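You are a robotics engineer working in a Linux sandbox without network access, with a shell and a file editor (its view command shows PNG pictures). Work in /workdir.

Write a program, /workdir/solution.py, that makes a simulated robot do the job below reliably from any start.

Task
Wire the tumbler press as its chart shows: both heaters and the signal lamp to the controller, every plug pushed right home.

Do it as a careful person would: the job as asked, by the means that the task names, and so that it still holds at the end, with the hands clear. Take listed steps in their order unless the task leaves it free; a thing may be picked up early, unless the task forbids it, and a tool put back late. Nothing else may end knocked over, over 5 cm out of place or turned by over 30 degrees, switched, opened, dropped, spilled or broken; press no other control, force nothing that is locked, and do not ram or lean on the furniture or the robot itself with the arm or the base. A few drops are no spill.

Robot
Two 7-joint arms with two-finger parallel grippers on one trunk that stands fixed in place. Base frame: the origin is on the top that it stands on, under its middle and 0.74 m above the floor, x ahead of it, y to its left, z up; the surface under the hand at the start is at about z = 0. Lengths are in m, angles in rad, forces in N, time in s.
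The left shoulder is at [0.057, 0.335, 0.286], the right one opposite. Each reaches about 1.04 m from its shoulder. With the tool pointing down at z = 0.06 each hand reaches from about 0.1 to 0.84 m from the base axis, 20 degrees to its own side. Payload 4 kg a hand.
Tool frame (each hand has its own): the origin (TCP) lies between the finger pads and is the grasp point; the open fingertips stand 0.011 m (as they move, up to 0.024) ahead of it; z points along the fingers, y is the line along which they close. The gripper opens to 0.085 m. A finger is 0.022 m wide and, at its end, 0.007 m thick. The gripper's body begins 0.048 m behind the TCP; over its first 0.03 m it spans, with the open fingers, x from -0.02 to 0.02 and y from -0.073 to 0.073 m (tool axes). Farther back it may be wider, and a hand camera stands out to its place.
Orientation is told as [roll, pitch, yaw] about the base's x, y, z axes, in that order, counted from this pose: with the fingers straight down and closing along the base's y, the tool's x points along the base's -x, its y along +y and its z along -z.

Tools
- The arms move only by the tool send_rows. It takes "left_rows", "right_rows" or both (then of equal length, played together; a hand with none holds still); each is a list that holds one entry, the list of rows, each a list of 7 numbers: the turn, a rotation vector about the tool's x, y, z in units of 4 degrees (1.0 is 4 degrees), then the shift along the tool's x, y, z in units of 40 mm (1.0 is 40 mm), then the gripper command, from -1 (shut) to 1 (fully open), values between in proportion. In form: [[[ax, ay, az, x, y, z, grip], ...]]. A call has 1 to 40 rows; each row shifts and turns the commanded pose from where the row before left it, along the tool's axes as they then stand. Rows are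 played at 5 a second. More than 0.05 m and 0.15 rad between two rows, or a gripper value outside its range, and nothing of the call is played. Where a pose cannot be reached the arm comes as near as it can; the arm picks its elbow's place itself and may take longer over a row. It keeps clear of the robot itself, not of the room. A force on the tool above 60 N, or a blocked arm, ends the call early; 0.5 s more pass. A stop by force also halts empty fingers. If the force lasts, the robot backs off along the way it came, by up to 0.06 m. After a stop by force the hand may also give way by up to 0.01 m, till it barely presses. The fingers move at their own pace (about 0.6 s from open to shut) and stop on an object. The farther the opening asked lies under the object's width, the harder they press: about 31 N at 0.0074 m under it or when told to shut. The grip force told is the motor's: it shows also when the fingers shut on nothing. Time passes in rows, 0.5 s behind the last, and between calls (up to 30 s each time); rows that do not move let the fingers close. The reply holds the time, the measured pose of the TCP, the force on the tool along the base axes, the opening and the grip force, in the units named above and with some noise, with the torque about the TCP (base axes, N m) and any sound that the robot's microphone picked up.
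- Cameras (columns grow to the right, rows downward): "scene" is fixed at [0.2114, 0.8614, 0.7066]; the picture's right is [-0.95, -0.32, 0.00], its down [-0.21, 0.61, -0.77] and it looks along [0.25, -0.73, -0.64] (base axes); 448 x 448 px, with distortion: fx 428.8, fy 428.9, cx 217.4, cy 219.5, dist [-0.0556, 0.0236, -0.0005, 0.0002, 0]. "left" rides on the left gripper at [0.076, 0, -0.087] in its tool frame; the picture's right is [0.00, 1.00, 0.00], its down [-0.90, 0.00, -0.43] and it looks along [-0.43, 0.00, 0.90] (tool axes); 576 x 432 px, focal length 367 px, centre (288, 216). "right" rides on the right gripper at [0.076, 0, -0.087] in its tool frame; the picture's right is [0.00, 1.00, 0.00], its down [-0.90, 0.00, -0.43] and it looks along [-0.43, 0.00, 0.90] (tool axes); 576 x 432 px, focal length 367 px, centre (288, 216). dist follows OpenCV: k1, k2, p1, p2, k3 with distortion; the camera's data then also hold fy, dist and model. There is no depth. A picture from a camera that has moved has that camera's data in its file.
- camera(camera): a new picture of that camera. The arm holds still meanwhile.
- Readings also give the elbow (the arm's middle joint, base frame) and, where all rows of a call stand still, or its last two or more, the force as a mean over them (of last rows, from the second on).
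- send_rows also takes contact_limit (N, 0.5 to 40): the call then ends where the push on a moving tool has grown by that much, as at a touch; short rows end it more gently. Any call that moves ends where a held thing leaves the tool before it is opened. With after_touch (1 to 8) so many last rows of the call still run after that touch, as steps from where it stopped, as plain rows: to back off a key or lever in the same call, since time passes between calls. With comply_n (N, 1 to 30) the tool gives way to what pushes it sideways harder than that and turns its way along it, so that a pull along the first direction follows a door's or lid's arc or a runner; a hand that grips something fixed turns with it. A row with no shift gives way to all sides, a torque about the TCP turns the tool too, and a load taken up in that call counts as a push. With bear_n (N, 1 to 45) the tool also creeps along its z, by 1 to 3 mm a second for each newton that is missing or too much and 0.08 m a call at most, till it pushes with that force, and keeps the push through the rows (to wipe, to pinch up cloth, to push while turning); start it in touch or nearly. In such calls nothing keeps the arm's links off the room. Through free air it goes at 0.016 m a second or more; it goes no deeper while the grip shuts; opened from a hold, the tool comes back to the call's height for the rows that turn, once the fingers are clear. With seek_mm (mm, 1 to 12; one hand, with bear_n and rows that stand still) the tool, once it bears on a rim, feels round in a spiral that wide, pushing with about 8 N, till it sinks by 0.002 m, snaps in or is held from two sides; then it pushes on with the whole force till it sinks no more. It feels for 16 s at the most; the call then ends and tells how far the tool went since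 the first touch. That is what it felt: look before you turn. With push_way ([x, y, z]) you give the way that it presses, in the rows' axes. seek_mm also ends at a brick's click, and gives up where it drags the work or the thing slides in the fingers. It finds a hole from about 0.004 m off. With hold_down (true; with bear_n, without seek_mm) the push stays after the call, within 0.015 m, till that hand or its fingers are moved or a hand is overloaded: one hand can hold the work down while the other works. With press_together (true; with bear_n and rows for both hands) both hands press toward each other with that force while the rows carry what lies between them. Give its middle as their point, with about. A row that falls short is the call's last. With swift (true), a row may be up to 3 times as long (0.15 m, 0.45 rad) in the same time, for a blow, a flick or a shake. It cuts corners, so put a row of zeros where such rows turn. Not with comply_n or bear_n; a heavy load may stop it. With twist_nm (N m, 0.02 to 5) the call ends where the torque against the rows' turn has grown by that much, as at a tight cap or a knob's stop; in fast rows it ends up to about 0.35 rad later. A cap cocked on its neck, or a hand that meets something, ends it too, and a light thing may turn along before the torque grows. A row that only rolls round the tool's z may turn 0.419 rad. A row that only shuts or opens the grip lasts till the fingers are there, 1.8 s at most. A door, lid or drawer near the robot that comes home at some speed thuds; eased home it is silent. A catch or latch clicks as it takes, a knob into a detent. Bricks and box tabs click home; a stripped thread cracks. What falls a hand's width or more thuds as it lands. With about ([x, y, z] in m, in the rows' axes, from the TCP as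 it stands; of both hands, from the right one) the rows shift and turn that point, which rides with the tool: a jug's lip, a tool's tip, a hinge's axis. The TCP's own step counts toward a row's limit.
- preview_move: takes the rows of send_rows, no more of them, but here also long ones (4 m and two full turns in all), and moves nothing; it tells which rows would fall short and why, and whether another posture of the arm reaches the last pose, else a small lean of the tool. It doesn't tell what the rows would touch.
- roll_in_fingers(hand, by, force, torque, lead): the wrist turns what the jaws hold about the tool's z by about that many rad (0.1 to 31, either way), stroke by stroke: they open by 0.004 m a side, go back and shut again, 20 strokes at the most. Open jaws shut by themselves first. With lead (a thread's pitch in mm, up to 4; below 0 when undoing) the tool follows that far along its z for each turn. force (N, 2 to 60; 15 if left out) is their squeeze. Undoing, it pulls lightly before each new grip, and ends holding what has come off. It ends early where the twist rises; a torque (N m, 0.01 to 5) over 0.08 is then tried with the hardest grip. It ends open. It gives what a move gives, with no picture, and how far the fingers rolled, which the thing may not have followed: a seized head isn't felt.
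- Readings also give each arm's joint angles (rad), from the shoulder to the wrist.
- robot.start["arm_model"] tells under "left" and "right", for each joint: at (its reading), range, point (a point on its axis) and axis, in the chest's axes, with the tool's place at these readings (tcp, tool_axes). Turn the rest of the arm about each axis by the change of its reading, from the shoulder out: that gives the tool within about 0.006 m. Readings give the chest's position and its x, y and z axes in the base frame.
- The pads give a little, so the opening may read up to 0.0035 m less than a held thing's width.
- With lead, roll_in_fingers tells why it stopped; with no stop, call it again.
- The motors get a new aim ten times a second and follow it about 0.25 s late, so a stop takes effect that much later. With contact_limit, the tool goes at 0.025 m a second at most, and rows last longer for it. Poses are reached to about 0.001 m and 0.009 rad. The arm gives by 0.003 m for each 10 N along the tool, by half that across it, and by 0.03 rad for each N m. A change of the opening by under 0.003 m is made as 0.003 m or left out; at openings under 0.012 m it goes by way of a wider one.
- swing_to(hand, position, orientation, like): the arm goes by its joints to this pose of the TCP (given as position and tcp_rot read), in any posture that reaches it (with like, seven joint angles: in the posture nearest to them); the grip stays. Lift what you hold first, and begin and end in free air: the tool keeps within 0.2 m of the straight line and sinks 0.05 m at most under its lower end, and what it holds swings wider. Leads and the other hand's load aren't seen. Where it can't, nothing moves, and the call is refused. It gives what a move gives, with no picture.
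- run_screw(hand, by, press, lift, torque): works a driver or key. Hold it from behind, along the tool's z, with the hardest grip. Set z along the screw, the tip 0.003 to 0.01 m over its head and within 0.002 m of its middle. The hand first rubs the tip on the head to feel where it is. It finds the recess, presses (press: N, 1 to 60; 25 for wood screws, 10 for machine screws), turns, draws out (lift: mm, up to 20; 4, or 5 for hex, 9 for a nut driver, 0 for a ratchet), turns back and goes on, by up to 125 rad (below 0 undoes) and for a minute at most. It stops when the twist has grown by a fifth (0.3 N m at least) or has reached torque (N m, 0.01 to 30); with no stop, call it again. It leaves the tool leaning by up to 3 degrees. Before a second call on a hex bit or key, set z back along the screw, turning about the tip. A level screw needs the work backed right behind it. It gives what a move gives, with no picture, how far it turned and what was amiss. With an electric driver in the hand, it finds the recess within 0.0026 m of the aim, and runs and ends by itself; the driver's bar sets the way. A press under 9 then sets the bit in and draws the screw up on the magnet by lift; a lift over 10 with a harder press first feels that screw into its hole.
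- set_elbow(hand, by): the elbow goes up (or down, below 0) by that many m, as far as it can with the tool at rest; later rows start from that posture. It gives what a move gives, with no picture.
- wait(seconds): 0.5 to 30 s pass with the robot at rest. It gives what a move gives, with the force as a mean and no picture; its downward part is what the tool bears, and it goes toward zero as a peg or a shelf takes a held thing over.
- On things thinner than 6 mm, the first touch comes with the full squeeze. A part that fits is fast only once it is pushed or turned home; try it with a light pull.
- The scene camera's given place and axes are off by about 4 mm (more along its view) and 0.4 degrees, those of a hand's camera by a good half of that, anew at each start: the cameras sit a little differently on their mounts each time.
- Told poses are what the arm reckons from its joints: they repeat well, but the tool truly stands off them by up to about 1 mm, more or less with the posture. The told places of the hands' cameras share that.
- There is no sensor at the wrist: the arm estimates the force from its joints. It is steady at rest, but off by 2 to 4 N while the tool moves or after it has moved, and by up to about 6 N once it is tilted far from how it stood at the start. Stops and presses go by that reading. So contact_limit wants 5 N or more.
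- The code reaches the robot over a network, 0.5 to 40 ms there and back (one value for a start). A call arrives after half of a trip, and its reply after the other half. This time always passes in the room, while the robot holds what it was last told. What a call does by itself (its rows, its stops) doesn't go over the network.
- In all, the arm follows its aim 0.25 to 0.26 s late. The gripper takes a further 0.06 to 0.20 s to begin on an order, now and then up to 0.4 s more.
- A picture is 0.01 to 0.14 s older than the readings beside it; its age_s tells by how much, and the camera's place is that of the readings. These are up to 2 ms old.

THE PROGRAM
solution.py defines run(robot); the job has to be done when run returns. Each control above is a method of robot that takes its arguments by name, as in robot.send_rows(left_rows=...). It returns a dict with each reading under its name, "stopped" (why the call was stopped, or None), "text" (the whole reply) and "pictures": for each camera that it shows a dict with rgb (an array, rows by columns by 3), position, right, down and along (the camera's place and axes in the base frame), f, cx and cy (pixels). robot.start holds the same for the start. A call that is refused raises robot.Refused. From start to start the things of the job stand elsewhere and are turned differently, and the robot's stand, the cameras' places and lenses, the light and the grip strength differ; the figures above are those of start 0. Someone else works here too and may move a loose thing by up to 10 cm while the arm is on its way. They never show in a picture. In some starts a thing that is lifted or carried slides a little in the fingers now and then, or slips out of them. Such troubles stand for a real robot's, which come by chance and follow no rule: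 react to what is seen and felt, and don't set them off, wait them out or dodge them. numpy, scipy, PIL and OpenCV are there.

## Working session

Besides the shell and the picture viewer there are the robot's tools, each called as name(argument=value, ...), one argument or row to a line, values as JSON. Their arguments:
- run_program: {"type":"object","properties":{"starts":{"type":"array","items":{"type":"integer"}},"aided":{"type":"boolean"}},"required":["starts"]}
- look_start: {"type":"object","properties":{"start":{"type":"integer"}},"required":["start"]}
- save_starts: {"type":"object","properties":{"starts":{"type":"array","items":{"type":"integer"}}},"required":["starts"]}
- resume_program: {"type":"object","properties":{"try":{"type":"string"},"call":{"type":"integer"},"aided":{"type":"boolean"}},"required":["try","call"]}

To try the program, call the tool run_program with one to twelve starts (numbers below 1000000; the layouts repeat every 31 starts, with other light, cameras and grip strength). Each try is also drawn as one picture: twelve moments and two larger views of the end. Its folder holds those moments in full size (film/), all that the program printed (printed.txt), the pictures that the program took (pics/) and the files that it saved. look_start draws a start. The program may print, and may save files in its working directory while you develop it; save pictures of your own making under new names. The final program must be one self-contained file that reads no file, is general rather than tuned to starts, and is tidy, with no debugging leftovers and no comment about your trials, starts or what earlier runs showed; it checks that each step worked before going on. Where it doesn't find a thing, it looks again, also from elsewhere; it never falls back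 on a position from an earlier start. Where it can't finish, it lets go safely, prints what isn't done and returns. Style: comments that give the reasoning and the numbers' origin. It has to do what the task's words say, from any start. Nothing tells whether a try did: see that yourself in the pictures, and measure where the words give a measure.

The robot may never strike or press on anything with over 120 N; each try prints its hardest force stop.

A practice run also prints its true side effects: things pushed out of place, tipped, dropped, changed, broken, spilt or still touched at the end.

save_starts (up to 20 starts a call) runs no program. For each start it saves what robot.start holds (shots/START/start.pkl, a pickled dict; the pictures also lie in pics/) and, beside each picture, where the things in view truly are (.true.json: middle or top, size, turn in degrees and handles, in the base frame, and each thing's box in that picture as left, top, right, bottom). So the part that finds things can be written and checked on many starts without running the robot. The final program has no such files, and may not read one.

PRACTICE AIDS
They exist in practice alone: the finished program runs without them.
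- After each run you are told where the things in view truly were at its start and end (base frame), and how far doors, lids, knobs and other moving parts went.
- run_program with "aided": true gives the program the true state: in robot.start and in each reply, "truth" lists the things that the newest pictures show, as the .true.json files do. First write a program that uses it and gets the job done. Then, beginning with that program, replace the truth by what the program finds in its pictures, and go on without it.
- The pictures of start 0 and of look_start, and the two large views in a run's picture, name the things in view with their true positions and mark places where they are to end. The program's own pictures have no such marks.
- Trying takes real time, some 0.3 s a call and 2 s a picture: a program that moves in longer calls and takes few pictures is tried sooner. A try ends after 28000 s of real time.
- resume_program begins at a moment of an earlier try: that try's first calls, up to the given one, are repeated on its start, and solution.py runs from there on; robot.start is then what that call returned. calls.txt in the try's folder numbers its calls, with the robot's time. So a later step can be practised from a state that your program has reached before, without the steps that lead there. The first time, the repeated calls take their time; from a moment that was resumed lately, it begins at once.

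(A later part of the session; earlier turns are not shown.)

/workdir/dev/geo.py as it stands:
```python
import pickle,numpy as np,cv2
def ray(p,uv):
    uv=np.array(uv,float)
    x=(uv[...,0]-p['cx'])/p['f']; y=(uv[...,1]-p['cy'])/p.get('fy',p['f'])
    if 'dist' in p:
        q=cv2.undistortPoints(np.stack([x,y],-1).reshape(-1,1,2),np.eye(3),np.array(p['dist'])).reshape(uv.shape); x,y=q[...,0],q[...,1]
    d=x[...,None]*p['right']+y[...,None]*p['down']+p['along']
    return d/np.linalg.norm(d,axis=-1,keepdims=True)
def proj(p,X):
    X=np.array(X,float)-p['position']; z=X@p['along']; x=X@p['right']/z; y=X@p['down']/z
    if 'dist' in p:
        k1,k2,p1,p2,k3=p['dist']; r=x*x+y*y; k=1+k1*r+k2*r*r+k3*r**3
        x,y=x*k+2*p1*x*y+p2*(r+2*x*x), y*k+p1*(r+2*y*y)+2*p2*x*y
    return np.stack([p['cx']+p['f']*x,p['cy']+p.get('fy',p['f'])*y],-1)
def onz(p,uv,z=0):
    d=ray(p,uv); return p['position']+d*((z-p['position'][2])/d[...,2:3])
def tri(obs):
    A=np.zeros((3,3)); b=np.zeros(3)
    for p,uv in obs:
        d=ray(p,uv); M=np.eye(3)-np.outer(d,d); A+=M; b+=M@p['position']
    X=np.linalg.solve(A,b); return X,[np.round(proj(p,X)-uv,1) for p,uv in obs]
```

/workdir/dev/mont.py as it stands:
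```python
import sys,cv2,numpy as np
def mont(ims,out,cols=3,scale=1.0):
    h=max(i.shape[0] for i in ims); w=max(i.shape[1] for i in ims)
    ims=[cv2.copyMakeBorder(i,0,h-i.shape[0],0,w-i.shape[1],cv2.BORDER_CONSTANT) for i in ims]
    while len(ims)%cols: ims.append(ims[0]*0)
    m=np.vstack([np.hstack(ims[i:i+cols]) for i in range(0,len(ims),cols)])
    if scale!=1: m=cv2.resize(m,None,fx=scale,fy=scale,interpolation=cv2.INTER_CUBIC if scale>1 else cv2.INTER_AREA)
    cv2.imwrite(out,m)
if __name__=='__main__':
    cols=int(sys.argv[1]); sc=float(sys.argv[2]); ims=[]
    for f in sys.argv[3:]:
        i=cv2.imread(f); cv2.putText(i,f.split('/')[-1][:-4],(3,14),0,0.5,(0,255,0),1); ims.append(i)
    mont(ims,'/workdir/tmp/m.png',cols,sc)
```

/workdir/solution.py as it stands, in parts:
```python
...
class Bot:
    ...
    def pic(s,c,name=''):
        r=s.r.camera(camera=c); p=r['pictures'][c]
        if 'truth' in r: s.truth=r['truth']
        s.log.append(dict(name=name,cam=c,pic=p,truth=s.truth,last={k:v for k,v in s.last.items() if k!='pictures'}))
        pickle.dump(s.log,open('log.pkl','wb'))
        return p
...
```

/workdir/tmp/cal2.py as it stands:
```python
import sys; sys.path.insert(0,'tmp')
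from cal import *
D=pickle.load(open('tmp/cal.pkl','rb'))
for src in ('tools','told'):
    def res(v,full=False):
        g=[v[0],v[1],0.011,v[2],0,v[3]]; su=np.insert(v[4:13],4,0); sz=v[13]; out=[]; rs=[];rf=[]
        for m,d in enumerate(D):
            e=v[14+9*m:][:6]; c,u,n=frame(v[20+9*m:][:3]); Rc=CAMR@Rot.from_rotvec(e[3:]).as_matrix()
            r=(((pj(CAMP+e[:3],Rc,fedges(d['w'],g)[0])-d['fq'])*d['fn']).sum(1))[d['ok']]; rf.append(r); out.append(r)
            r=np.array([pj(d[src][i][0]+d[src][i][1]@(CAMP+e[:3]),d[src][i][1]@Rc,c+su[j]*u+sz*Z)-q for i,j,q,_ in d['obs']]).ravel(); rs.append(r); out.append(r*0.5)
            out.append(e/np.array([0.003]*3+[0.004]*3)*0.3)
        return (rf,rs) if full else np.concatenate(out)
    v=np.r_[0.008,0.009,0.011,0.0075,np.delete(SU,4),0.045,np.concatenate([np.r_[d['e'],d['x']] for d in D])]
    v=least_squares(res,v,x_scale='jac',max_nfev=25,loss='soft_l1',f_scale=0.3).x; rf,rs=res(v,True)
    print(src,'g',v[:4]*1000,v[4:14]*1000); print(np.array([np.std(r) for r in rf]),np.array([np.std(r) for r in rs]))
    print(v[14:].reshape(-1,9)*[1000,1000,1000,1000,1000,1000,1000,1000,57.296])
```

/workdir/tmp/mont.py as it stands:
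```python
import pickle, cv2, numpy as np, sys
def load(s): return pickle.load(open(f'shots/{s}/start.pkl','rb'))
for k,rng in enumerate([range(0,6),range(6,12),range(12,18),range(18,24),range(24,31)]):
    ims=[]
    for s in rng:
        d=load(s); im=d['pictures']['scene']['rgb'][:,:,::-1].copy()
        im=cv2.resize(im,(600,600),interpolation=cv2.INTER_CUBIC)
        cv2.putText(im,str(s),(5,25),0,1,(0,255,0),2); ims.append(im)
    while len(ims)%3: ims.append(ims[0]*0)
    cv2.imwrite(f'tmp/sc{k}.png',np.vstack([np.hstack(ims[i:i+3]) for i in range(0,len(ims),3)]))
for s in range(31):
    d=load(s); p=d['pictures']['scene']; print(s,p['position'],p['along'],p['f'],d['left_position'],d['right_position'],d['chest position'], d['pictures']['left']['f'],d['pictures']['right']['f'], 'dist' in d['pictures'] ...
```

View /workdir/tmp/m.png

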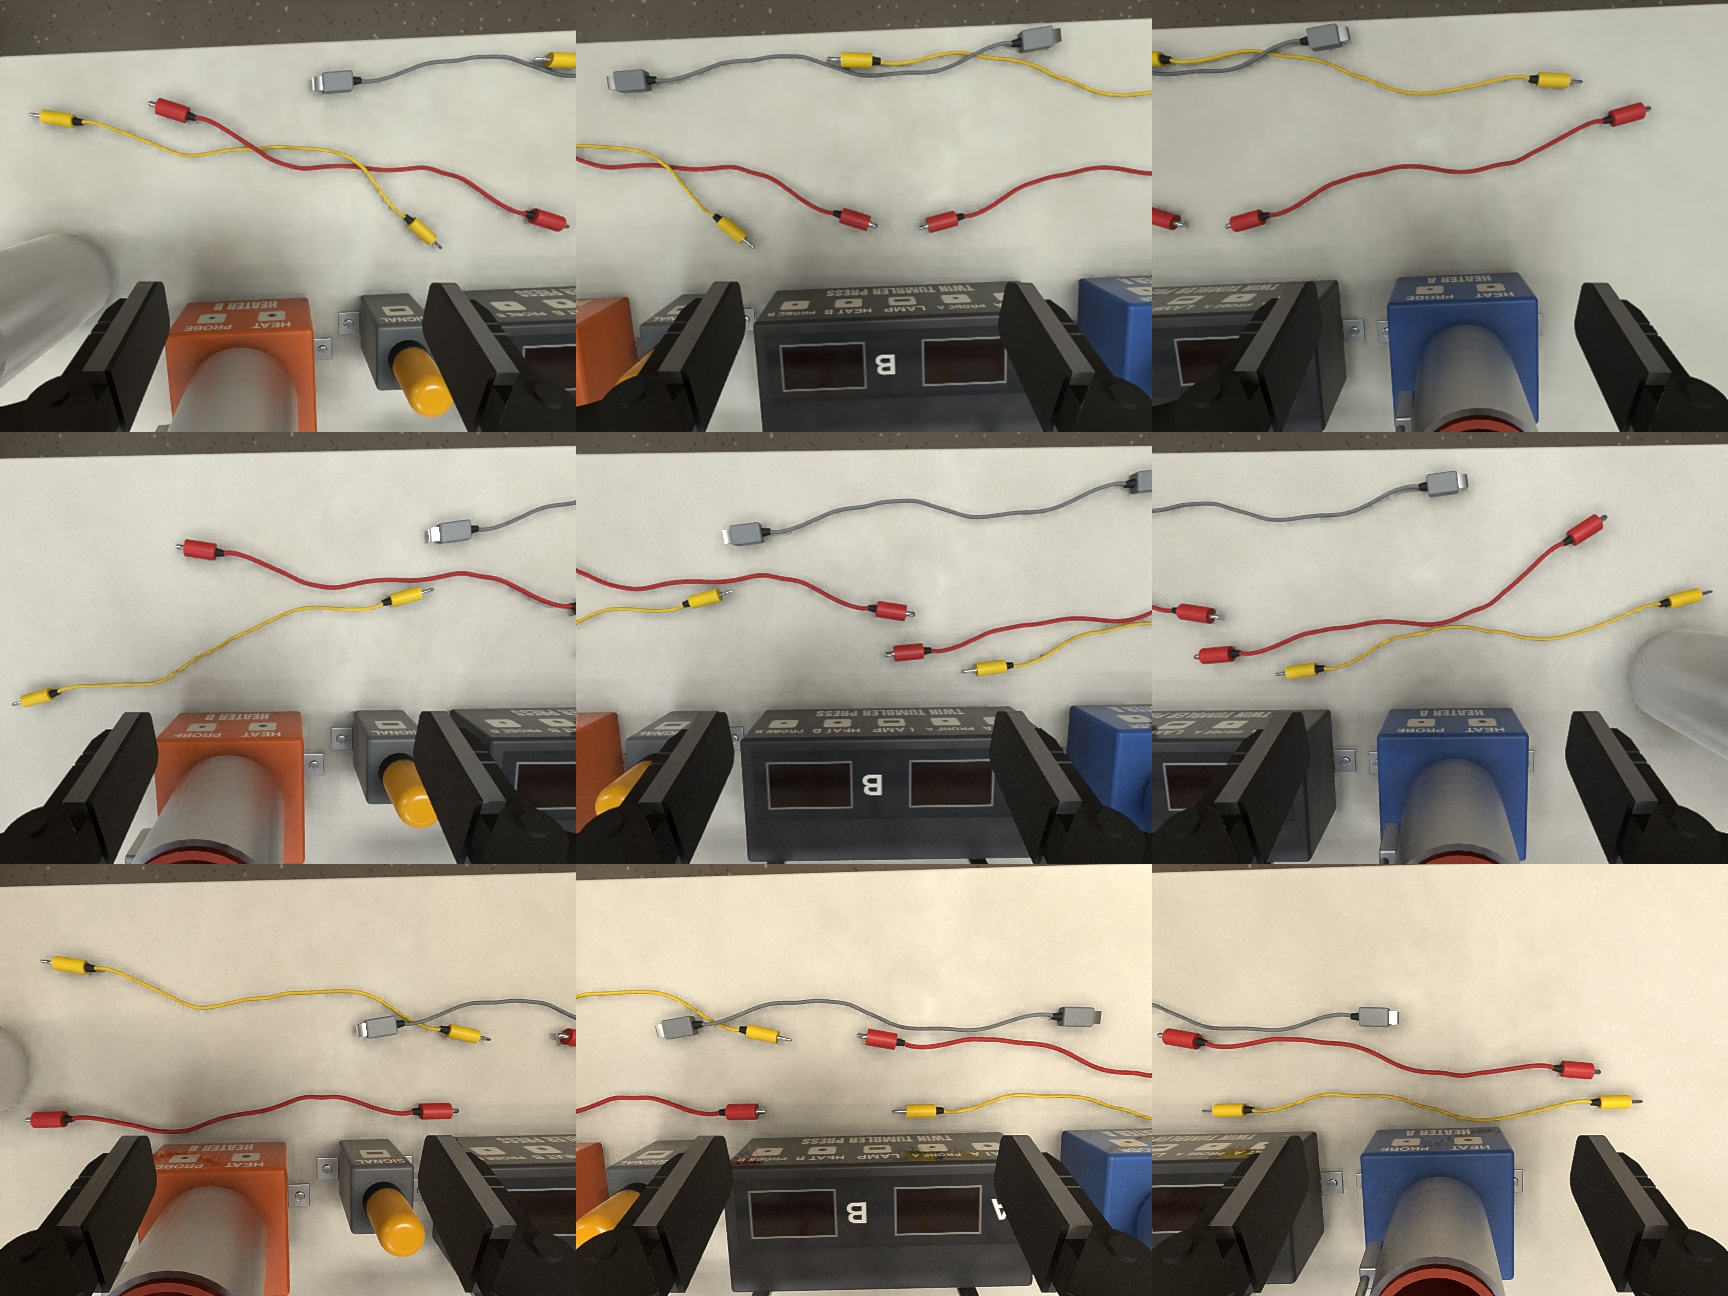

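```bash
cd /workdir && python3 tmp/cal2.py | cut -c1-150 && cat > tmp/col.py <<'E'
import sys,glob,pickle,cv2,json; sys.path.insert(0,'dev')
from geo import *
np.set_printoptions(precision=2,suppress=True,linewidth=200)
for f in sorted(glob.glob('runs/00[78]*/log.pkl')):
    L=pickle.load(open(f,'rb')); l=[l for l in L if l['name']=='survey'][1]; p=l['pic']; rgb=p['rgb'].astype(float)
    tab=np.median(rgb[60:250].reshape(-1,3),0); out={}
    for t in l['truth']:
        if t['name'].endswith('plug'):
            q=np.round(proj(p,np.array(t['centre'])+[0,0,0.004])).astype(int)
            if 5<q[0]<570 and 5<q[1]<270: out[t['name'][:5]]=np.median(rgb[q[1]-3:q[1]+4,q[0]-3:q[0]+4].reshape(-1,3),0)/tab
    print(f[9:-8],tab,out,'noise',np.std(rgb[100:200,:,1]-cv2.medianBlur(p['rgb'],5)[100:200,:,1]).round(1))
E
python3 tmp/col.py | sed 's/array//g'; python3 dev/mont.py 4 0.75 $(ls runs/005_start6/pics/*right.png runs/006_start6/pics/*right.png| grep -v 000_ | tail -n 8)
```

```text
tools g [ 8.21 11.14 10.52  6.66] [-272.28 -218.2   -96.12  -48.08   48.01   96.07  195.05  308.32  362.38   44.64]
[0.12 0.25 0.1  0.32 0.19 0.09 0.12 0.65 0.13] [0.32 0.2  0.22 0.27 0.48 0.27 0.36 0.27 0.46]
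[[  -3.47   -0.35    4.66    4.19   -0.77   -0.11  297.04   21.05  -45.04]
 [  -0.26    0.17   -3.02   -6.76   -2.34   -4.26  473.2  -127.43   45.01]
 [   2.08   -3.19    1.77   -0.75    3.26   -4.44  402.82  -56.29   45.02]
 [   1.02    1.04    2.15   -2.19   -0.46    2.77  367.43   20.79  -45.06]
 [  -1.97   -0.65    2.79    0.56    3.49    0.92  473.61 -127.68   44.95]
 [   2.98    0.72    0.49   -2.26    1.6    -0.55  473.95 -127.29   44.9 ]
 [  -3.2     0.34    3.55    0.5     0.95    2.04  403.   -126.82   45.01]
 [   1.1    -0.44   -3.63   -1.93   -1.85   -0.6   403.42 -126.65   44.92]
 [   0.08    1.23    0.38    0.76    2.24    2.23  403.76 -126.8    44.98]]
told g [ 8.36 11.08 10.39  6.76] [-272.46 -218.3   -96.13  -48.08   48.06   96.32  195.1   308.51  362.61   44.13]
[0.14 0.25 0.1  0.33 0.19 0.1  0.12 0.65 0.13] [0.92 0.21 0.27 0.71 0.84 0.29 0.28 0.2  0.39]
[[  -3.76   -0.42    4.23    9.42   -0.21   -0.14  295.67   21.63  -45.03]
 [  -0.12    0.11   -3.08   -6.86   -1.88   -4.38  472.66 -128.1    45.  ]
 [   2.33   -3.06    1.8    -2.01    2.27   -4.17  403.17  -57.28   44.95]
 [   0.73    0.89    1.73    2.91    0.59    2.46  366.94   20.85  -45.06]
 [  -1.76   -0.56    2.8    -0.32    2.91    1.33  473.38 -128.47   44.98]
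 [   3.56    0.66    0.85   -7.52    2.03   -0.64  474.63 -127.64   44.97]
 [  -3.15    0.44    3.43    1.46    0.26    2.21  403.45 -126.99   45.1 ]
 [   1.28   -0.34   -3.65   -2.44   -2.55   -0.51  404.16 -127.6    44.95]
 [   0.4     1.29    0.5    -1.53    1.82    2.32  402.73 -127.64   44.95]]
start11 [203. 191. 171.] {'heate': ([0.9 , 0.31, 0.34]), 'probe': ([1.14, 0.99, 0.27]), 'lamp ': ([0.72, 0.75, 0.81])} noise 3.0
start20 [236. 219. 191.] {'heate': ([0.77, 0.26, 0.27]), 'probe': ([0.8 , 0.68, 0.24]), 'lamp ': ([0.65, 0.67, 0.73])} noise 4.1
start0 [198. 197. 182.] {'heate': ([0.77, 0.28, 0.3 ]), 'probe': ([0.98, 0.84, 0.23]), 'lamp ': ([0.6 , 0.62, 0.68])} noise 2.3
start14 [207. 203. 190.] {'heate': ([0.87, 0.34, 0.36]), 'probe': ([1.1 , 0.95, 0.27]), 'lamp ': ([0.66, 0.69, 0.75])} noise 4.3
start16 [195. 183. 170.] {'heate': ([0.81, 0.27, 0.29]), 'probe': ([1.15, 1.01, 0.29]), 'lamp ': ([0.73, 0.76, 0.82])} noise 3.2
start17 [238. 223. 199.] {'heate': ([0.88, 0.31, 0.33]), 'probe': ([1.07, 0.93, 0.24]), 'lamp ': ([0.77, 0.8 , 0.86])} noise 4.5
start24 [234. 220. 193.] {'heate': ([0.72, 0.25, 0.26]), 'probe': ([1.03, 0.88, 0.25]), 'lamp ': ([0.6 , 0.63, 0.68])} noise 7.3
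start5 [224. 216. 196.] {'heate': ([0.68, 0.23, 0.25]), 'probe': ([0.82, 0.7 , 0.28]), 'lamp ': ([0.7 , 0.73, 0.78])} noise 2.3
start9 [193. 184. 169.] {'heate': ([0.75, 0.25, 0.27]), 'probe': ([1.09, 0.95, 0.27]), 'lamp ': ([0.63, 0.66, 0.72])} noise 4.2
```

View /workdir/tmp/m.png

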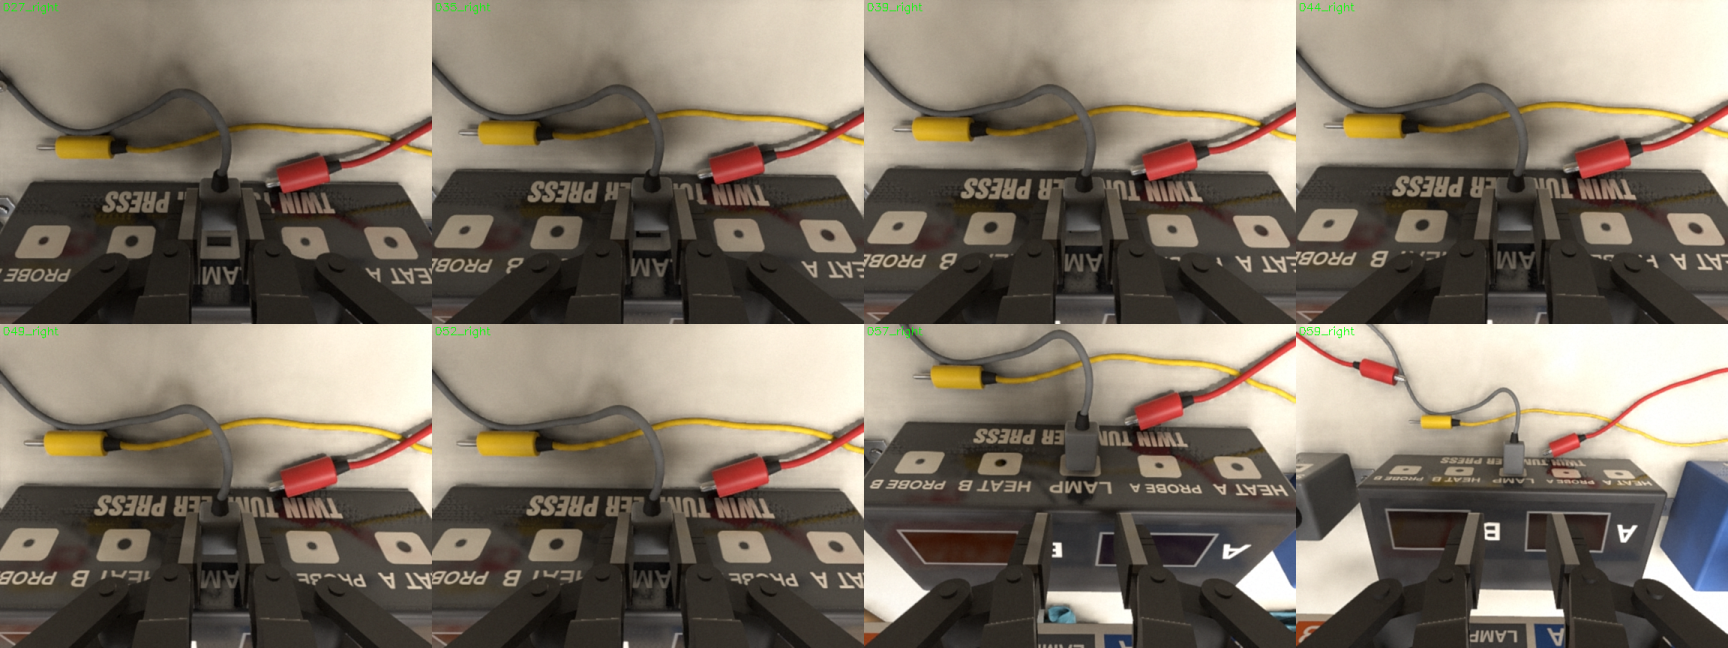

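```bash
cd /workdir && mkdir -p src && cat > src/p1_core.py <<'E'
"""Wire the tumbler press: two heater leads, two probe leads and the lamp lead.

One arm does the work with its own camera; the other is parked aside. The program
finds the press, measures it and the camera's mount together, and then repeats:
survey the table, choose a plug, pick it up, check how it sits in the fingers and
push it home. It ends when a survey shows all ten plugs in their sockets.

Lengths are in m, angles in rad, forces in N. Once the press is found, all places
are in the press frame: the origin lies on the table under the controller's LAMP
socket, x points out of the sockets, y runs from heater A to heater B, z is up.
"""
import itertools
import math
from dataclasses import dataclass, field

import cv2
import numpy as np
from scipy import ndimage, sparse
from scipy.optimize import least_squares, minimize
from scipy.sparse.csgraph import dijkstra
from scipy.spatial.transform import Rotation

X, Y, Z = np.eye(3)


# ---------------------------------------------------------------------------
# The equipment. Its sizes were measured in calibrated hand-camera pictures.
# ---------------------------------------------------------------------------

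@dataclass(frozen=True)
class Kind:
    """A sort of lead. Its plugs are round, or else flat and wider than high."""
    name: str
    round: bool
    width: float
    height: float
    pin: float
    pin_width: float
    cable: float


HEAT = Kind("heat", True, 0.0155, 0.0155, 0.010, 0.005, 0.005)      # red
PROBE = Kind("probe", True, 0.0125, 0.0125, 0.014, 0.003, 0.003)    # yellow
LAMP = Kind("lamp", False, 0.018, 0.012, 0.009, 0.012, 0.004)       # grey
KINDS = (HEAT, PROBE, LAMP)
BODY, BOOT = 0.028, 0.008       # lengths of a plug's body and of the black boot behind it
CABLE_LENGTH = 0.335
SOCKET_Z = 0.045


@dataclass(frozen=True)
class Socket:
    """A socket, and the lead that the chart runs to it."""
    name: str
    kind: Kind
    lead: str
    y: float


SOCKETS = (
    Socket("heater A HEAT", HEAT, "heat A", -0.2724),
    Socket("heater A PROBE", PROBE, "probe A", -0.2183),
    Socket("controller HEAT A", HEAT, "heat A", -0.096),
    Socket("controller PROBE A", PROBE, "probe A", -0.048),
    Socket("controller LAMP", LAMP, "lamp", 0.0),
    Socket("controller HEAT B", HEAT, "heat B", 0.048),
    Socket("controller PROBE B", PROBE, "probe B", 0.096),
    Socket("lamp SIGNAL", LAMP, "lamp", 0.195),
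    Socket("heater B HEAT", HEAT, "heat B", 0.3083),
    Socket("heater B PROBE", PROBE, "probe B", 0.3624),
)

# Boxes as lowest and highest corner: controller, heater bases, lamp base, the
# heaters' levers and the chart. Upright cylinders as x, y, radius and top: the
# two heaters and the lamp's dome.
BOXES = np.array([
    [[-0.110, -0.125, 0], [0, 0.125, 0.080]],
    [[-0.120, -0.305, 0], [0, -0.185, 0.070]],
    [[-0.120, 0.275, 0], [0, 0.395, 0.070]],
    [[-0.052, 0.169, 0], [0, 0.221, 0.070]],
    [[-0.080, -0.205, 0], [-0.040, -0.175, 0.235]],
    [[-0.080, 0.375, 0], [-0.040, 0.405, 0.235]],
    [[-0.150, -0.190, 0], [-0.120, 0.190, 0.310]],
])
CYLINDERS = ((-0.062, -0.245, 0.040, 0.185), (-0.064, 0.335, 0.043, 0.185),
             (-0.026, 0.195, 0.016, 0.125))
TABLE_EDGE = 0.245


# ---------------------------------------------------------------------------
# Poses and pictures
# ---------------------------------------------------------------------------

class Pose:
    """A rigid placing: p is its origin and the columns of R are its axes."""

    def __init__(self, p=(0, 0, 0), R=np.eye(3)):
        self.p, self.R = np.array(p, float), R

    def __matmul__(self, other):
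        if isinstance(other, Pose):
            return Pose(self @ other.p, self.R @ other.R)
        return np.asarray(other) @ self.R.T + self.p

    def inverse(self):
        return Pose(-self.p @ self.R, self.R.T)

    def shifted(self, by):
        return Pose(self.p + by, self.R)

    def angle_to(self, other):
        return Rotation.from_matrix(self.R.T @ other.R).magnitude()

    @property
    def heading(self):
        return math.atan2(self.R[1, 0], self.R[0, 0])


FINGERS_DOWN = np.diag([-1.0, 1.0, -1.0])


def wrap(angle):
    return (angle + math.pi) % (2 * math.pi) - math.pi


def turned(yaw, lift=0.0, roll=0.0):
    """Axes whose x heads along yaw and is raised by lift, rolled about the heading."""
    return Rotation.from_euler("ZXY", [yaw, roll, -lift]).as_matrix()


def hand_axes(yaw, lean=0.0, roll=0.0):
    """Tool axes that face along yaw, the camera behind; lean tips the fingers forward."""
    return turned(yaw, lean, roll) @ FINGERS_DOWN


class Picture:
    """A picture with its camera's pose. A hand's picture knows the tool's pose too."""

    def __init__(self, data, camera=None, tool=None, opening=None):
        told = np.column_stack([data["right"], data["down"], data["along"]])
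        self.camera = camera or Pose(data["position"], told)
        self.tool, self.opening = tool, opening
        self.rgb = np.asarray(data["rgb"])
        self.focal = np.array([data["f"], data.get("fy", data["f"])])
        self.centre = np.array([data["cx"], data["cy"]])
        self.bend = data.get("dist", (0, 0))[:2]    # the tangential terms are negligible

    def project(self, points, camera=None):
        local = (camera or self.camera).inverse() @ points
        flat = local[..., :2] / np.maximum(local[..., 2:], 1e-3)
        if self.bend[0]:
            r2 = np.minimum((flat ** 2).sum(-1, keepdims=True), 1.0)
            flat = flat * (1 + self.bend[0] * r2 + self.bend[1] * r2 ** 2)
        return flat * self.focal + self.centre


def sample(image, pixels):
    """The image at (column, row) places, interpolated; zero outside."""
    return ndimage.map_coordinates(image, [pixels[..., 1], pixels[..., 0]], order=1)


def grid(*ranges):
    return np.stack(np.meshgrid(*ranges, indexing="ij"), -1)


# ---------------------------------------------------------------------------
# The arm
# ---------------------------------------------------------------------------

FULLY_OPEN = 0.085
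FINGERTIP = 0.0235      # ahead of the TCP, at openings up to 0.035
CAMERA_TILT = math.asin(0.4305)
NOMINAL_MOUNT = Pose([0.076, 0, -0.087], np.array([
    [0, -math.cos(CAMERA_TILT), -math.sin(CAMERA_TILT)],
    [1, 0, 0],
    [0, -math.sin(CAMERA_TILT), math.cos(CAMERA_TILT)]]))


class Trouble(Exception):
    """A step did not work out; the message says how."""


class Arm:
    """One arm with its camera. It takes and gives poses in self.frame."""

    def __init__(self, robot, side, readings):
        self.robot, self.side, self.readings = robot, side, readings
        self.sign = 1 if side == "left" else -1
        self.frame = Pose()
        self.mount = NOMINAL_MOUNT
        self.opening = FULLY_OPEN

    def read(self, name):
        return self.readings[f"{self.side}_{name}"]

    @property
    def pose(self):
        axes = Rotation.from_euler("xyz", self.read("tcp_rot")).as_matrix() @ FINGERS_DOWN
        return self.frame.inverse() @ Pose(self.read("position"), axes)

    @property
    def force(self):
        return np.array(self.read("force")) @ self.frame.R

    def angles(self, pose):
        """Yaw, lean and roll. The last joint is at mid-range when the hand faces back
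        and outward by 135 degrees, so yaw is counted from there and never winds up."""
        yaw, roll, lift = Rotation.from_matrix(pose.R @ FINGERS_DOWN).as_euler("ZXY")
        middle = self.sign * 0.75 * math.pi - self.frame.heading
        return np.array([middle + wrap(yaw - middle), -lift, roll])

    def between(self, start, way, step=0.04):
        """Poses along straight legs, at most step and 0.13 rad apart (a row's limit is 0.15)."""
        poses = []
        for goal in way:
            a, b = self.angles(start), self.angles(goal)
            count = math.ceil(max(np.linalg.norm(goal.p - start.p) / step,
                                  (abs(b - a)[0] + np.linalg.norm((b - a)[1:])) / 0.13, 1))
            for t in np.arange(1, count + 1) / count:
                poses.append(Pose(start.p + t * (goal.p - start.p), hand_axes(*a + t * (b - a))))
            start = goal
        return poses

    def row(self, step=Pose()):
        turn = Rotation.from_matrix(step.R).as_rotvec() / math.radians(4)
        return [float(v) for v in (*turn, *step.p / 0.04, 2 * self.opening / FULLY_OPEN - 1)]

    def rows(self, way, step=0.04):
        poses = [self.pose] + self.between(self.pose, way, step)
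        return [self.row(a.inverse() @ b) for a, b in zip(poses, poses[1:])]

    def play(self, rows, **options):
        """Play rows; returns why they were stopped, or None."""
        for first in range(0, len(rows), 40):
            self.readings.update(self.robot.send_rows(
                **{f"{self.side}_rows": [rows[first:first + 40]]}, **options))
            if self.readings["stopped"]:
                break
        return self.readings["stopped"]

    def move(self, *way, step=0.04, **options):
        return self.play(self.rows(way, step), **options)

    def go(self, *way, step=0.04):
        """Move through free air. The last, still row lets the arm come to rest."""
        stopped = self.play(self.rows(way, step) + [self.row()])
        if stopped:
            raise Trouble(f"the arm was stopped: {stopped}")

    def settle(self, goal, within=0.0004):
        """Work off what the joints' friction has left of the way to goal."""
        for _ in range(4):
            if np.linalg.norm(self.pose.p - goal.p) < within and self.pose.angle_to(goal) < 0.012:
                return
            self.go(goal)
        if np.linalg.norm(self.pose.p - goal.p) > 0.002 or self.pose.angle_to(goal) > 0.03:
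            raise Trouble("the arm cannot reach the pose")

    def grip(self, opening):
        self.opening = opening
        self.play([self.row()] * 3)
        return self.read("grip_width")

    def viewpoint(self, place, yaw, lean):
        """The tool pose that puts the camera at place."""
        axes = hand_axes(yaw, lean)
        return Pose(np.array(place) - axes @ self.mount.p, axes)

    def picture(self):
        data = self.robot.camera(camera=self.side)["pictures"][self.side]
        return Picture(data, self.pose @ self.mount, self.pose, self.read("grip_width"))
E
cat > src/p2_press.py <<'E'


# ---------------------------------------------------------------------------
# Finding the press, and the camera's true mount
# ---------------------------------------------------------------------------

def rough_press(pictures):
    """The press frame to about 0.02 m, from the blue and the orange heater base, or None.

    Each place on the table is scored by how much of a heater-sized ring round it
    shows that colour, summed over the pictures. The best pair of places that lie
    the heaters' distance apart wins, which rules out other blue or orange things.
    """
    places = grid(np.arange(-0.1, 1.0, 0.01), np.arange(-0.7, 0.7, 0.01), [0.0])[:, :, 0]
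    ring = [[0.05 * math.cos(a), 0.05 * math.sin(a), z]
            for a in np.arange(12) * math.pi / 6 for z in (0.02, 0.045, 0.07)]
    votes = np.zeros((2, *places.shape[:2]))
    for picture in pictures:
        pixels = picture.project(places[:, :, None] + ring)
        hsv = cv2.cvtColor(picture.rgb, cv2.COLOR_RGB2HSV)
        votes[0] += sample(cv2.inRange(hsv, (103, 85, 30), (122, 255, 255)) / 255, pixels).mean(-1)
        votes[1] += sample(cv2.inRange(hsv, (5, 160, 70), (13, 255, 255)) / 255, pixels).mean(-1)
    blue, orange = ndimage.gaussian_filter(votes, (0, 1, 1)).reshape(2, -1)
    best_blue, best_orange = np.argsort(-blue)[:1500], np.argsort(-orange)[:1500]
    a, b = places.reshape(-1, 3)[best_blue], places.reshape(-1, 3)[best_orange]
    apart = np.linalg.norm(a[:, None] - b, axis=-1)
    score = np.sqrt(blue[best_blue, None] * orange[best_orange])
    score *= np.exp(-((apart - 0.585) / 0.08) ** 2)
    i, j = np.unravel_index(score.argmax(), score.shape)
    if score[i, j] < 0.2:
        return None
    row = b[j] - a[i]
    axes = turned(math.atan2(-row[0], row[1]))
    # The origin lies 0.25 along the row from heater A's middle, and 0.058 in front of it.
    return Pose(a[i] + row * 0.25 / 0.585 + axes[:, 0] * 0.058, axes)


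def finger_edges(opening):
    """Points on the outline of the fully open fingertips, as the hand's camera sees it,
    each with a second point along its edge and one inside the finger (tool frame)."""
    inner, outer = opening / 2, opening / 2 + 0.0067
    edges = (((0.011, inner + 0.002, 0.0082), (0.011, inner + 0.006, 0.0082), 4),
             ((0.007, inner, 0.0111), (-0.006, inner, 0.0111), 8),
             ((-0.0105, inner, 0.003), (-0.0105, inner, -0.018), 12),
             ((0.011, outer, 0.0065), (0.011, outer, 0.001), 5))
    one = np.array([[point, point + 0.1 * np.subtract(b, a), (0, inner + 0.004, 0)]
                    for a, b, count in edges for point in np.linspace(a, b, count)])
    return np.concatenate([one, one * [1, -1, 1]]).transpose(1, 0, 2)


def see_fingers(picture):
    """Where the dark fingers' outline lies against the table: points, pixels, normals."""
    light = cv2.GaussianBlur(picture.rgb.max(2).astype(np.float32), (0, 0), 0.7)
    edges = finger_edges(picture.opening)
    on, along, inside = picture.project(edges, NOMINAL_MOUNT)
    normals = (along - on)[:, ::-1] * [1, -1]
    normals *= np.sign(((on - inside) * normals).sum(1, keepdims=True))
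    normals /= np.linalg.norm(normals, axis=1, keepdims=True)
    # The mount is off by some millimetres: first the best shift, then each edge by itself.
    shifts = grid(*[np.arange(-0.009, 0.0091, 0.0006)] * 3).reshape(-1, 1, 3)
    tries = picture.project(edges[0] + shifts, NOMINAL_MOUNT)
    contrast = sample(light, tries + 2 * normals) - sample(light, tries - 2 * normals)
    on = tries[contrast.mean(1).argmax()]
    steps = np.arange(-4, 4.01, 0.25)
    profile = sample(light, on[:, None] + steps[:, None] * normals[:, None])
    slope = np.maximum(np.diff(profile), 0) ** 2 + 1e-9
    offset = slope @ (steps[1:] + steps[:-1]) / 2 / slope.sum(1)
    clear = profile[:, -4:].mean(1) > 1.5 * profile[:, :4].mean(1) + 10
    return edges[0][clear], (on + offset[:, None] * normals)[clear], normals[clear]


FACE_PIXEL = 0.0005


def plate_pattern(kind):
    """A socket from the front: a pale plate of 25 by 20 mm with the dark hole for the pin."""
    y, z = np.meshgrid(np.arange(-128, 129) * FACE_PIXEL / 4, np.arange(-104, 105) * FACE_PIXEL / 4)
    plate = np.hypot(np.maximum(abs(y) - 0.0095, 0), np.maximum(abs(z) - 0.007, 0)) < 0.003
    if kind.round:
        hole = np.hypot(y, z) < kind.pin_width / 2 + 0.0008
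    else:
        hole = (abs(y) < 0.0067) & (abs(z) < 0.0033)
    return cv2.GaussianBlur(np.float32(plate & ~hole), (0, 0), 4)[::4, ::4]


def plate_match(picture, camera, kind, y, half_width, half_height):
    """How well a socket plate fits at places round (y, SOCKET_Z) on the press's front."""
    rows, columns = (round(half / FACE_PIXEL) for half in (half_height + 0.013, half_width + 0.016))
    places = grid(np.arange(-rows, rows + 1), np.arange(-columns, columns + 1)) * FACE_PIXEL
    pixels = picture.project(places @ [Z, Y] + [0, y, SOCKET_Z], camera)
    front = sample(picture.rgb.min(2).astype(np.float32), pixels)
    return np.nan_to_num(cv2.matchTemplate(front, plate_pattern(kind), cv2.TM_CCOEFF_NORMED))


def line_up_sockets(pictures):
    """The shift and turn of the frame that puts the whole row of sockets on plates."""
    tries = grid(np.arange(-0.04, 0.041, 0.002), np.arange(-0.04, 0.041, 0.002),
                 np.arange(-0.12, 0.121, 0.007)).reshape(-1, 3)
    row = np.array([socket.y for socket in SOCKETS])
    x = tries[:, :1] - row * np.sin(tries[:, 2:])
    y = tries[:, 1:2] + row * np.cos(tries[:, 2:])
    score = 0
    for picture in pictures:
        fit = plate_match(picture, picture.camera, HEAT, 0.045, 0.385, 0.047)
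        fit = cv2.dilate(np.maximum(fit - 0.4, 0), np.ones((7, 7)))
        eye = picture.camera.p
        t = eye[0] / (eye[0] - x)      # where the ray to each socket meets the plane x = 0
        met = np.stack([eye[1] + t * (y - eye[1]) - 0.045, (1 - t) * (eye[2] - SOCKET_Z)], -1)
        score = score + sample(fit, met / FACE_PIXEL + np.array(fit.shape[::-1]) // 2).sum(1)
    best = tries[score.argmax()]
    return Pose([best[0], best[1], 0], turned(best[2]))


def see_socket(picture, camera, socket):
    """The pixel of a socket's middle, if it shows above the fingers; else None."""
    column, row = picture.project([0, socket.y, SOCKET_Z], camera)
    if not (25 < column < 551 and 20 < row < 262):
        return None
    fit = plate_match(picture, camera, socket.kind, socket.y, 0.006, 0.006)
    i, j = np.unravel_index(fit.argmax(), fit.shape)
    if fit[i, j] < 0.7 or not (0 < i < len(fit) - 1 and 0 < j < len(fit) - 1):
        return None
    dz, dy = ((k + (a - c) / (2 * (a - 2 * b + c)) - len(fit) // 2) * FACE_PIXEL
              for k, (a, b, c) in ((i, fit[i - 1:i + 2, j]), (j, fit[i, j - 1:j + 2])))
    return picture.project([0, socket.y + dy, SOCKET_Z + dz], camera)


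# Views of the sockets: the camera's place, its turn from facing the press, its lean.
SOCKET_VIEWS = (((0.18, -0.08, 0.2), 0.55, 0.45), ((0.16, -0.17, 0.2), 0.1, 0.35),
                ((0.19, 0.02, 0.2), 0.0, 0.45), ((0.18, 0.17, 0.2), -0.5, 0.45),
                ((0.16, 0.28, 0.2), -0.1, 0.35))


def measure_press(arm):
    """Refine arm.frame and arm.mount together; True if the fit is sound.

    The told mount is off by more than a socket forgives. The fingers' outline ties
    the camera to the tool, and the sockets seen from five places tie it to the press.
    """
    arm.go(arm.viewpoint((0.19, 0.03, 0.25), math.pi, -0.35))
    close_up = arm.picture()
    points, pixels, normals = see_fingers(close_up)
    if len(points) < 25:
        return False

    def mount(v):
        return NOMINAL_MOUNT @ Pose(v[:3], Rotation.from_rotvec(v[3:6]).as_matrix())

    def mount_misfit(v):
        outline = ((close_up.project(points, mount(v)) - pixels) * normals).sum(1)
        return np.r_[outline, v[:6] / 0.01]     # a weak pull toward the told mount

    first = least_squares(lambda v: np.r_[mount_misfit(v), v[3:] / 0.004], np.zeros(6),
                          loss="soft_l1").x
    arm.mount = mount(first)
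    pictures = []
    for place, turn, lean in SOCKET_VIEWS:
        arm.go(arm.viewpoint(place, math.pi + turn, lean))
        pictures.append(arm.picture())
    shift = line_up_sockets(pictures)
    seen = [(picture, socket, see_socket(picture, shift.inverse() @ picture.camera, socket))
            for picture in pictures for socket in SOCKETS]
    seen = [sighting for sighting in seen if sighting[2] is not None]
    if len({socket for _, socket, _ in seen}) < 7:
        return False

    def press(v):
        return shift @ Pose([v[6], v[7], 0], turned(v[8]))

    def socket_misfit(v):
        return np.concatenate([
            picture.project(press(v) @ [0, socket.y, SOCKET_Z], picture.tool @ mount(v)) - pixel
            for picture, socket, pixel in seen])

    best = least_squares(lambda v: np.r_[mount_misfit(v), 0.5 * socket_misfit(v)],
                         np.r_[first, 0, 0, 0], x_scale=0.001, loss="soft_l1", f_scale=0.3).x
    arm.mount, arm.frame = mount(best), arm.frame @ press(best)
    return np.median(abs(socket_misfit(best))) < 1.0


def find_press(robot):
    """Look for the press, park the arm that is not needed and return the other."""
    readings = dict(robot.start)
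    arms = [Arm(robot, side, readings) for side in ("left", "right")]
    pictures = [Picture(data) for data in robot.start["pictures"].values()]
    for ahead, aside, lean in ((0.36, 0.2, -0.2), (0.45, 0.3, -0.1), (0.3, 0.2, -0.4)):
        for arm in arms:
            arm.go(Pose([*arm.pose.p[:2], 0.42], arm.pose.R),
                   Pose([ahead, aside * arm.sign, 0.42], hand_axes(0, lean)))
        pictures += [arm.picture() for arm in arms]
        frame = rough_press(pictures)
        if frame:
            break
    else:
        raise Trouble("the press is nowhere to be seen")
    # Only the arm on the side away from which the sockets face can turn its hand to them.
    idle, arm = arms if frame.heading > 0 else arms[::-1]
    idle.go(Pose([0.3, 0.6 * idle.sign, 0.42], hand_axes(0.6 * idle.sign)),
            Pose([0.0, 0.72 * idle.sign, 0.36], hand_axes(1.5 * idle.sign)))
    arm.frame = frame
    for _ in range(3):
        arm.go(Pose([0.1, 0, 0.38], hand_axes(math.pi, -0.2)))
        if measure_press(arm):
            return arm
        pictures.append(Picture(robot.camera(camera="scene")["pictures"]["scene"]))
        arm.go(Pose([0.15, 0, 0.42], hand_axes(math.pi, 0.2)))
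        pictures.append(Picture(robot.camera(camera=arm.side)["pictures"][arm.side]))
        arm.frame = rough_press(pictures) or frame
    raise Trouble("the sockets could not be measured")
E
cat > dev/dbg.py <<'E'


# ======== DEV ONLY ========
import pickle as _pk, builtins as _b, sys as _sys, traceback as _tb, time as _time
np.set_printoptions(precision=4, suppress=True, linewidth=200)
_LOG = []; _S = dict(truth=None, arm=None, calls=0, t=0)
def dbg(*a):
    with open('dbg.txt', 'a') as f: _b.print(f"[{_S['calls']} t{_S['t']:.0f}]", *a, file=f)
def print(*a):
    dbg('PRINT', *a); _S.setdefault('out', []).append(' '.join(map(str, a)))
def truth_plugs():
    a = _S['arm']; out = []
    for t in _S['truth'] or []:
        if t['name'].endswith('plug'):
            out.append((t['name'][:4], a.frame.inverse() @ np.array(t['centre']), round(math.degrees(wrap(math.radians(t['yaw'] + 90) - a.frame.heading))), t['tilt']))
    return out
def tnear(p):
    l = truth_plugs()
    return min(l, key=lambda t: np.linalg.norm(t[1] - p)) if l else None
class _Robot:
    def __init__(s, r): s._r = r; s.start = r.start; s.Refused = r.Refused; _S['truth'] = r.start.get('truth')
    def __getattr__(s, n):
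        f = getattr(s._r, n)
        def g(**k):
            r = f(**k); _S['calls'] += 1; _S['t'] = r.get('time', _S['t'])
            if 'truth' in r: _S['truth'] = r['truth']
            if n != 'camera':
                ex = [l for l in r['text'].split('\n') if l and not l.startswith(('left', 'right', 'time', 'chest'))]
                if ex: dbg('   >>', n, ex)
            return r
        return g
_picture = Arm.picture
def _pic(self):
    p = _picture(self); _S['arm'] = self
    fr = _sys._getframe(1); names = []
    while fr and len(names) < 3: names.append(fr.f_code.co_name); fr = fr.f_back
    _LOG.append(dict(name=names, call=_S['calls'], rgb=p.rgb, cam=(p.camera.p, p.camera.R), tool=(p.tool.p, p.tool.R), opening=p.opening,
                     frame=(self.frame.p, self.frame.R), side=self.side, truth=truth_plugs(), extra=dict(_S.get('extra', {}))))
    return p
Arm.picture = _pic
_run = run
def run(robot):
    t0 = _time.process_time()
    try: _run(_Robot(robot))
    except Exception:
        dbg(_tb.format_exc()); _b.print(_tb.format_exc()[-700:])
    _pk.dump(_LOG, open('log.pkl', 'wb'))
    _b.print('\n'.join(_S.get('out', [])[-4:])[-600:], '| calls', _S['calls'], 't', _S['t'], 'cpu', round(_time.process_time() - t0))
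E
cat > dev/build.sh <<'E'
#!/bin/bash
# dev/build.sh [extra files...]  -> solution.py with debug wrapper ; dev/build.sh final -> clean
cd /workdir
if [ "$1" = final ]; then cat src/p*.py | grep -v '# DEV$' > solution.py; else cat src/p*.py "$@" dev/dbg.py > solution.py; fi
cat src/p*.py | grep -v '# DEV$' > tmp/sol.py
python3 -m py_compile solution.py && wc -l solution.py
E
chmod +x dev/build.sh
cat > dev/x1.py <<'E'
def run(robot):
    arm=find_press(robot); dbg(arm.frame.p,math.degrees(arm.frame.heading),(NOMINAL_MOUNT.inverse()@arm.mount).p)
    print(arm.frame.p,math.degrees(arm.frame.heading))
    for y in (0.28,0.02,-0.24):
        arm.go(arm.viewpoint((0.105,y,0.36),math.pi,-0.3)); arm.picture()
    for t in truth_plugs(): dbg(t)
E
dev/build.sh dev/x1.py
```

```text
534 solution.py
```

run_program(
  starts=[6],
  aided=true,
)

```text
start 6: the program ran to its end; ended at 35 s after 24 calls; force stops 0; side effects: none; picture: runs/010_start6/film.png
truly, at the start (base frame, m): heater lead middle [0.621, -0.225, 0.004]; heater plug middle [0.788, -0.31, 0.008], turned -119.0 degrees; heater plug middle [0.449, -0.153, 0.008], turned 70.0 degrees; probe lead middle [0.505, -0.184, 0.003]; probe plug middle [0.638, -0.318, 0.006], turned -136.0 degrees; probe plug middle [0.373, -0.048, 0.006], turned 45.0 degrees; lamp lead middle [0.443, -0.002, 0.004]; lamp plug middle [0.579, -0.13, 0.006], turned -133.0 degrees; lamp plug middle [0.31, 0.13, 0.008], turned 44.0 degrees; heater lead middle [0.28, 0.174, 0.005]; heater plug middle [0.374, 0.013, 0.008], turned -150.0 degrees; heater plug middle [0.181, 0.332, 0.008], turned 31.0 degrees; probe lead middle [0.273, 0.126, 0.003]; probe plug middle [0.437, 0.035, 0.006], turned -126.0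 degrees; probe plug middle [0.108, 0.215, 0.006], turned 61.0 degrees
truly, at the end (base frame, m): heater lead middle [0.621, -0.225, 0.004]; heater plug middle [0.788, -0.31, 0.008], turned -119.0 degrees; heater plug middle [0.449, -0.153, 0.008], turned 70.0 degrees; probe lead middle [0.505, -0.184, 0.003]; probe plug middle [0.638, -0.318, 0.006], turned -136.0 degrees; probe plug middle [0.373, -0.048, 0.006], turned 45.0 degrees; lamp lead middle [0.443, -0.002, 0.004]; lamp plug middle [0.579, -0.13, 0.006], turned -133.0 degrees; lamp plug middle [0.31, 0.13, 0.008], turned 44.0 degrees; heater lead middle [0.28, 0.174, 0.005]; heater plug middle [0.374, 0.013, 0.008], turned -150.0 degrees; heater plug middle [0.181, 0.332, 0.008], turned 31.0 degrees; probe lead middle [0.273, 0.126, 0.003]; probe plug middle [0.437, 0.035, 0.006], turned -126.0 degrees; probe plug middle [0.108, 0.215, 0.006], turned 61.0 degrees
[ 0.4034 -0.1266  0.    ] 44.968087864623655 | calls 24 t 35.4 cpu 1
```

```bash
cd /workdir && cat runs/010_start6/dbg.txt; cat > dev/x2.py <<'E'
def grab(arm,kind,near,sgn,lean=0.28,back=0.009,tip=0.0015):
    t=tnear(np.array(near)); yaw=math.radians(t[2])
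    if math.sin(yaw)*sgn<0: yaw+=math.pi
    R=turned(yaw); c=t[1]-R[:,0]*(kind.pin-BOOT)/2; c[2]=kind.height/2; plug=Pose(c,R)
    A=hand_axes(0,lean); z=tip+FINGERTIP*math.cos(lean)+0.011*math.sin(lean)
    g=plug@Pose([-back,0,z-c[2]],A)
    arm.opening=kind.width+0.009
    p=arm.pose
    arm.go(Pose([max(p.p[0],0.12),p.p[1],max(p.p[2],0.12)],p.R),Pose([max(0.12,g.p[0]),g.p[1],0.12],g.R),g.shifted([0,0,0.02])); arm.settle(g.shifted([0,0,0.02])); arm.picture()
    dbg(arm.move(g,step=0.005,contact_limit=6),(arm.pose.p-g.p)*1000,arm.force)
    w=arm.grip(0); held=arm.pose.inverse()@plug; arm.picture(); dbg('w',w,arm.read('finger_force'),arm.force,tnear(c),c)
    arm.go(arm.pose.shifted([0,0,0.055]),step=0.02); arm.picture(); dbg(tnear(c),(arm.pose@held).p)
    return held
def at(held,kind,y,gap,dy=0,dz=0,pitch=0,yaw=0):
    R=turned(math.pi+yaw,pitch); tip=np.array([gap,y+dy,SOCKET_Z+dz]); return Pose(tip-R[:,0]*(kind.pin+BODY/2),R)@held.inverse()
def state(arm,held,kind,y,tag=''):
    P=arm.pose@held; front=P@[BODY/2,0,0]
    dbg(tag,'front',np.round((front-[0,y,SOCKET_Z])*1000,1),'F',np.round(arm.force,1),'T',np.round(np.array(arm.read('torque'))@arm.frame.R,2),'pitch',round(math.degrees(math.asin(P.R[2,0])),1),'w',arm.read('grip_width'))
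def run(robot):
    arm=find_press(robot)
    for y in (0.28,-0.24,0.02):
        arm.go(arm.viewpoint((0.105,y,0.36),math.pi,-0.3)); arm.picture()
    for kind,near,sgn,y in ((HEAT,(0.078,0.12,0),-1,0.048),(PROBE,(0.138,0.09,0),-1,0.096)):
        held=grab(arm,kind,near,sgn)
        arm.go(at(held,kind,y,0.04,dz=0.015),step=0.02); arm.picture()
        for dy,dz in ((0.005,0),(0,0.004),(0,-0.003),(0,0)):
            arm.go(at(held,kind,y,0.004,dy,dz),step=0.02); arm.settle(at(held,kind,y,0.004,dy,dz)); state(arm,held,kind,y,f'pre {dy} {dz}')
            if dy==dz==0: break
            arm.move(at(held,kind,y,-0.006,dy,dz),step=0.002,contact_limit=8); state(arm,held,kind,y,'  probe')
        arm.picture()
        for i in range(14):
            arm.play([arm.row(Pose(np.array([-0.002,0,0])@arm.pose.R)),arm.row(),arm.row()]); state(arm,held,kind,y,f' {i}')
            if arm.force[0]>32: break
        arm.picture(); dbg(tnear(np.array([0.02,y,0.045])))
        arm.grip(kind.width+0.009); state(arm,held,kind,y,'open'); arm.go(arm.pose.shifted([0.01,0,0.04]),step=0.01); arm.go(arm.viewpoint((0.105,0.05,0.3),math.pi,-0.3)); arm.picture(); dbg(tnear(np.array([0.02,y,0.045])))
E
dev/build.sh dev/x2.py
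```

```text
[18 t29] [ 0.4034 -0.1266  0.    ] 44.968087864623655 [-0.0021 -0.0003 -0.0007]
[18 t29] PRINT [ 0.4034 -0.1266  0.    ] 44.968087864623655
[24 t35] ('heat', array([ 0.1424, -0.4016,  0.008 ]), -74, 90)
[24 t35] ('heat', array([ 0.0135, -0.0509,  0.008 ]), 115, 90)
[24 t35] ('prob', array([ 0.0307, -0.3012,  0.006 ]), -91, 90)
[24 t35] ('prob', array([0.034 , 0.0771, 0.006 ]), 90, 90)
[24 t35] ('lamp', array([ 0.1218, -0.1265,  0.006 ]), -88, 90)
[24 t35] ('lamp', array([0.1152, 0.2475, 0.008 ]), 89, 86)
[24 t35] ('heat', array([0.0778, 0.1195, 0.008 ]), -105, 90)
[24 t35] ('heat', array([0.1667, 0.4816, 0.008 ]), 76, 90)
[24 t35] ('prob', array([0.1379, 0.0906, 0.006 ]), -81, 90)
[24 t35] ('prob', array([0.0324, 0.4504, 0.006 ]), 106, 90)
563 solution.py
```

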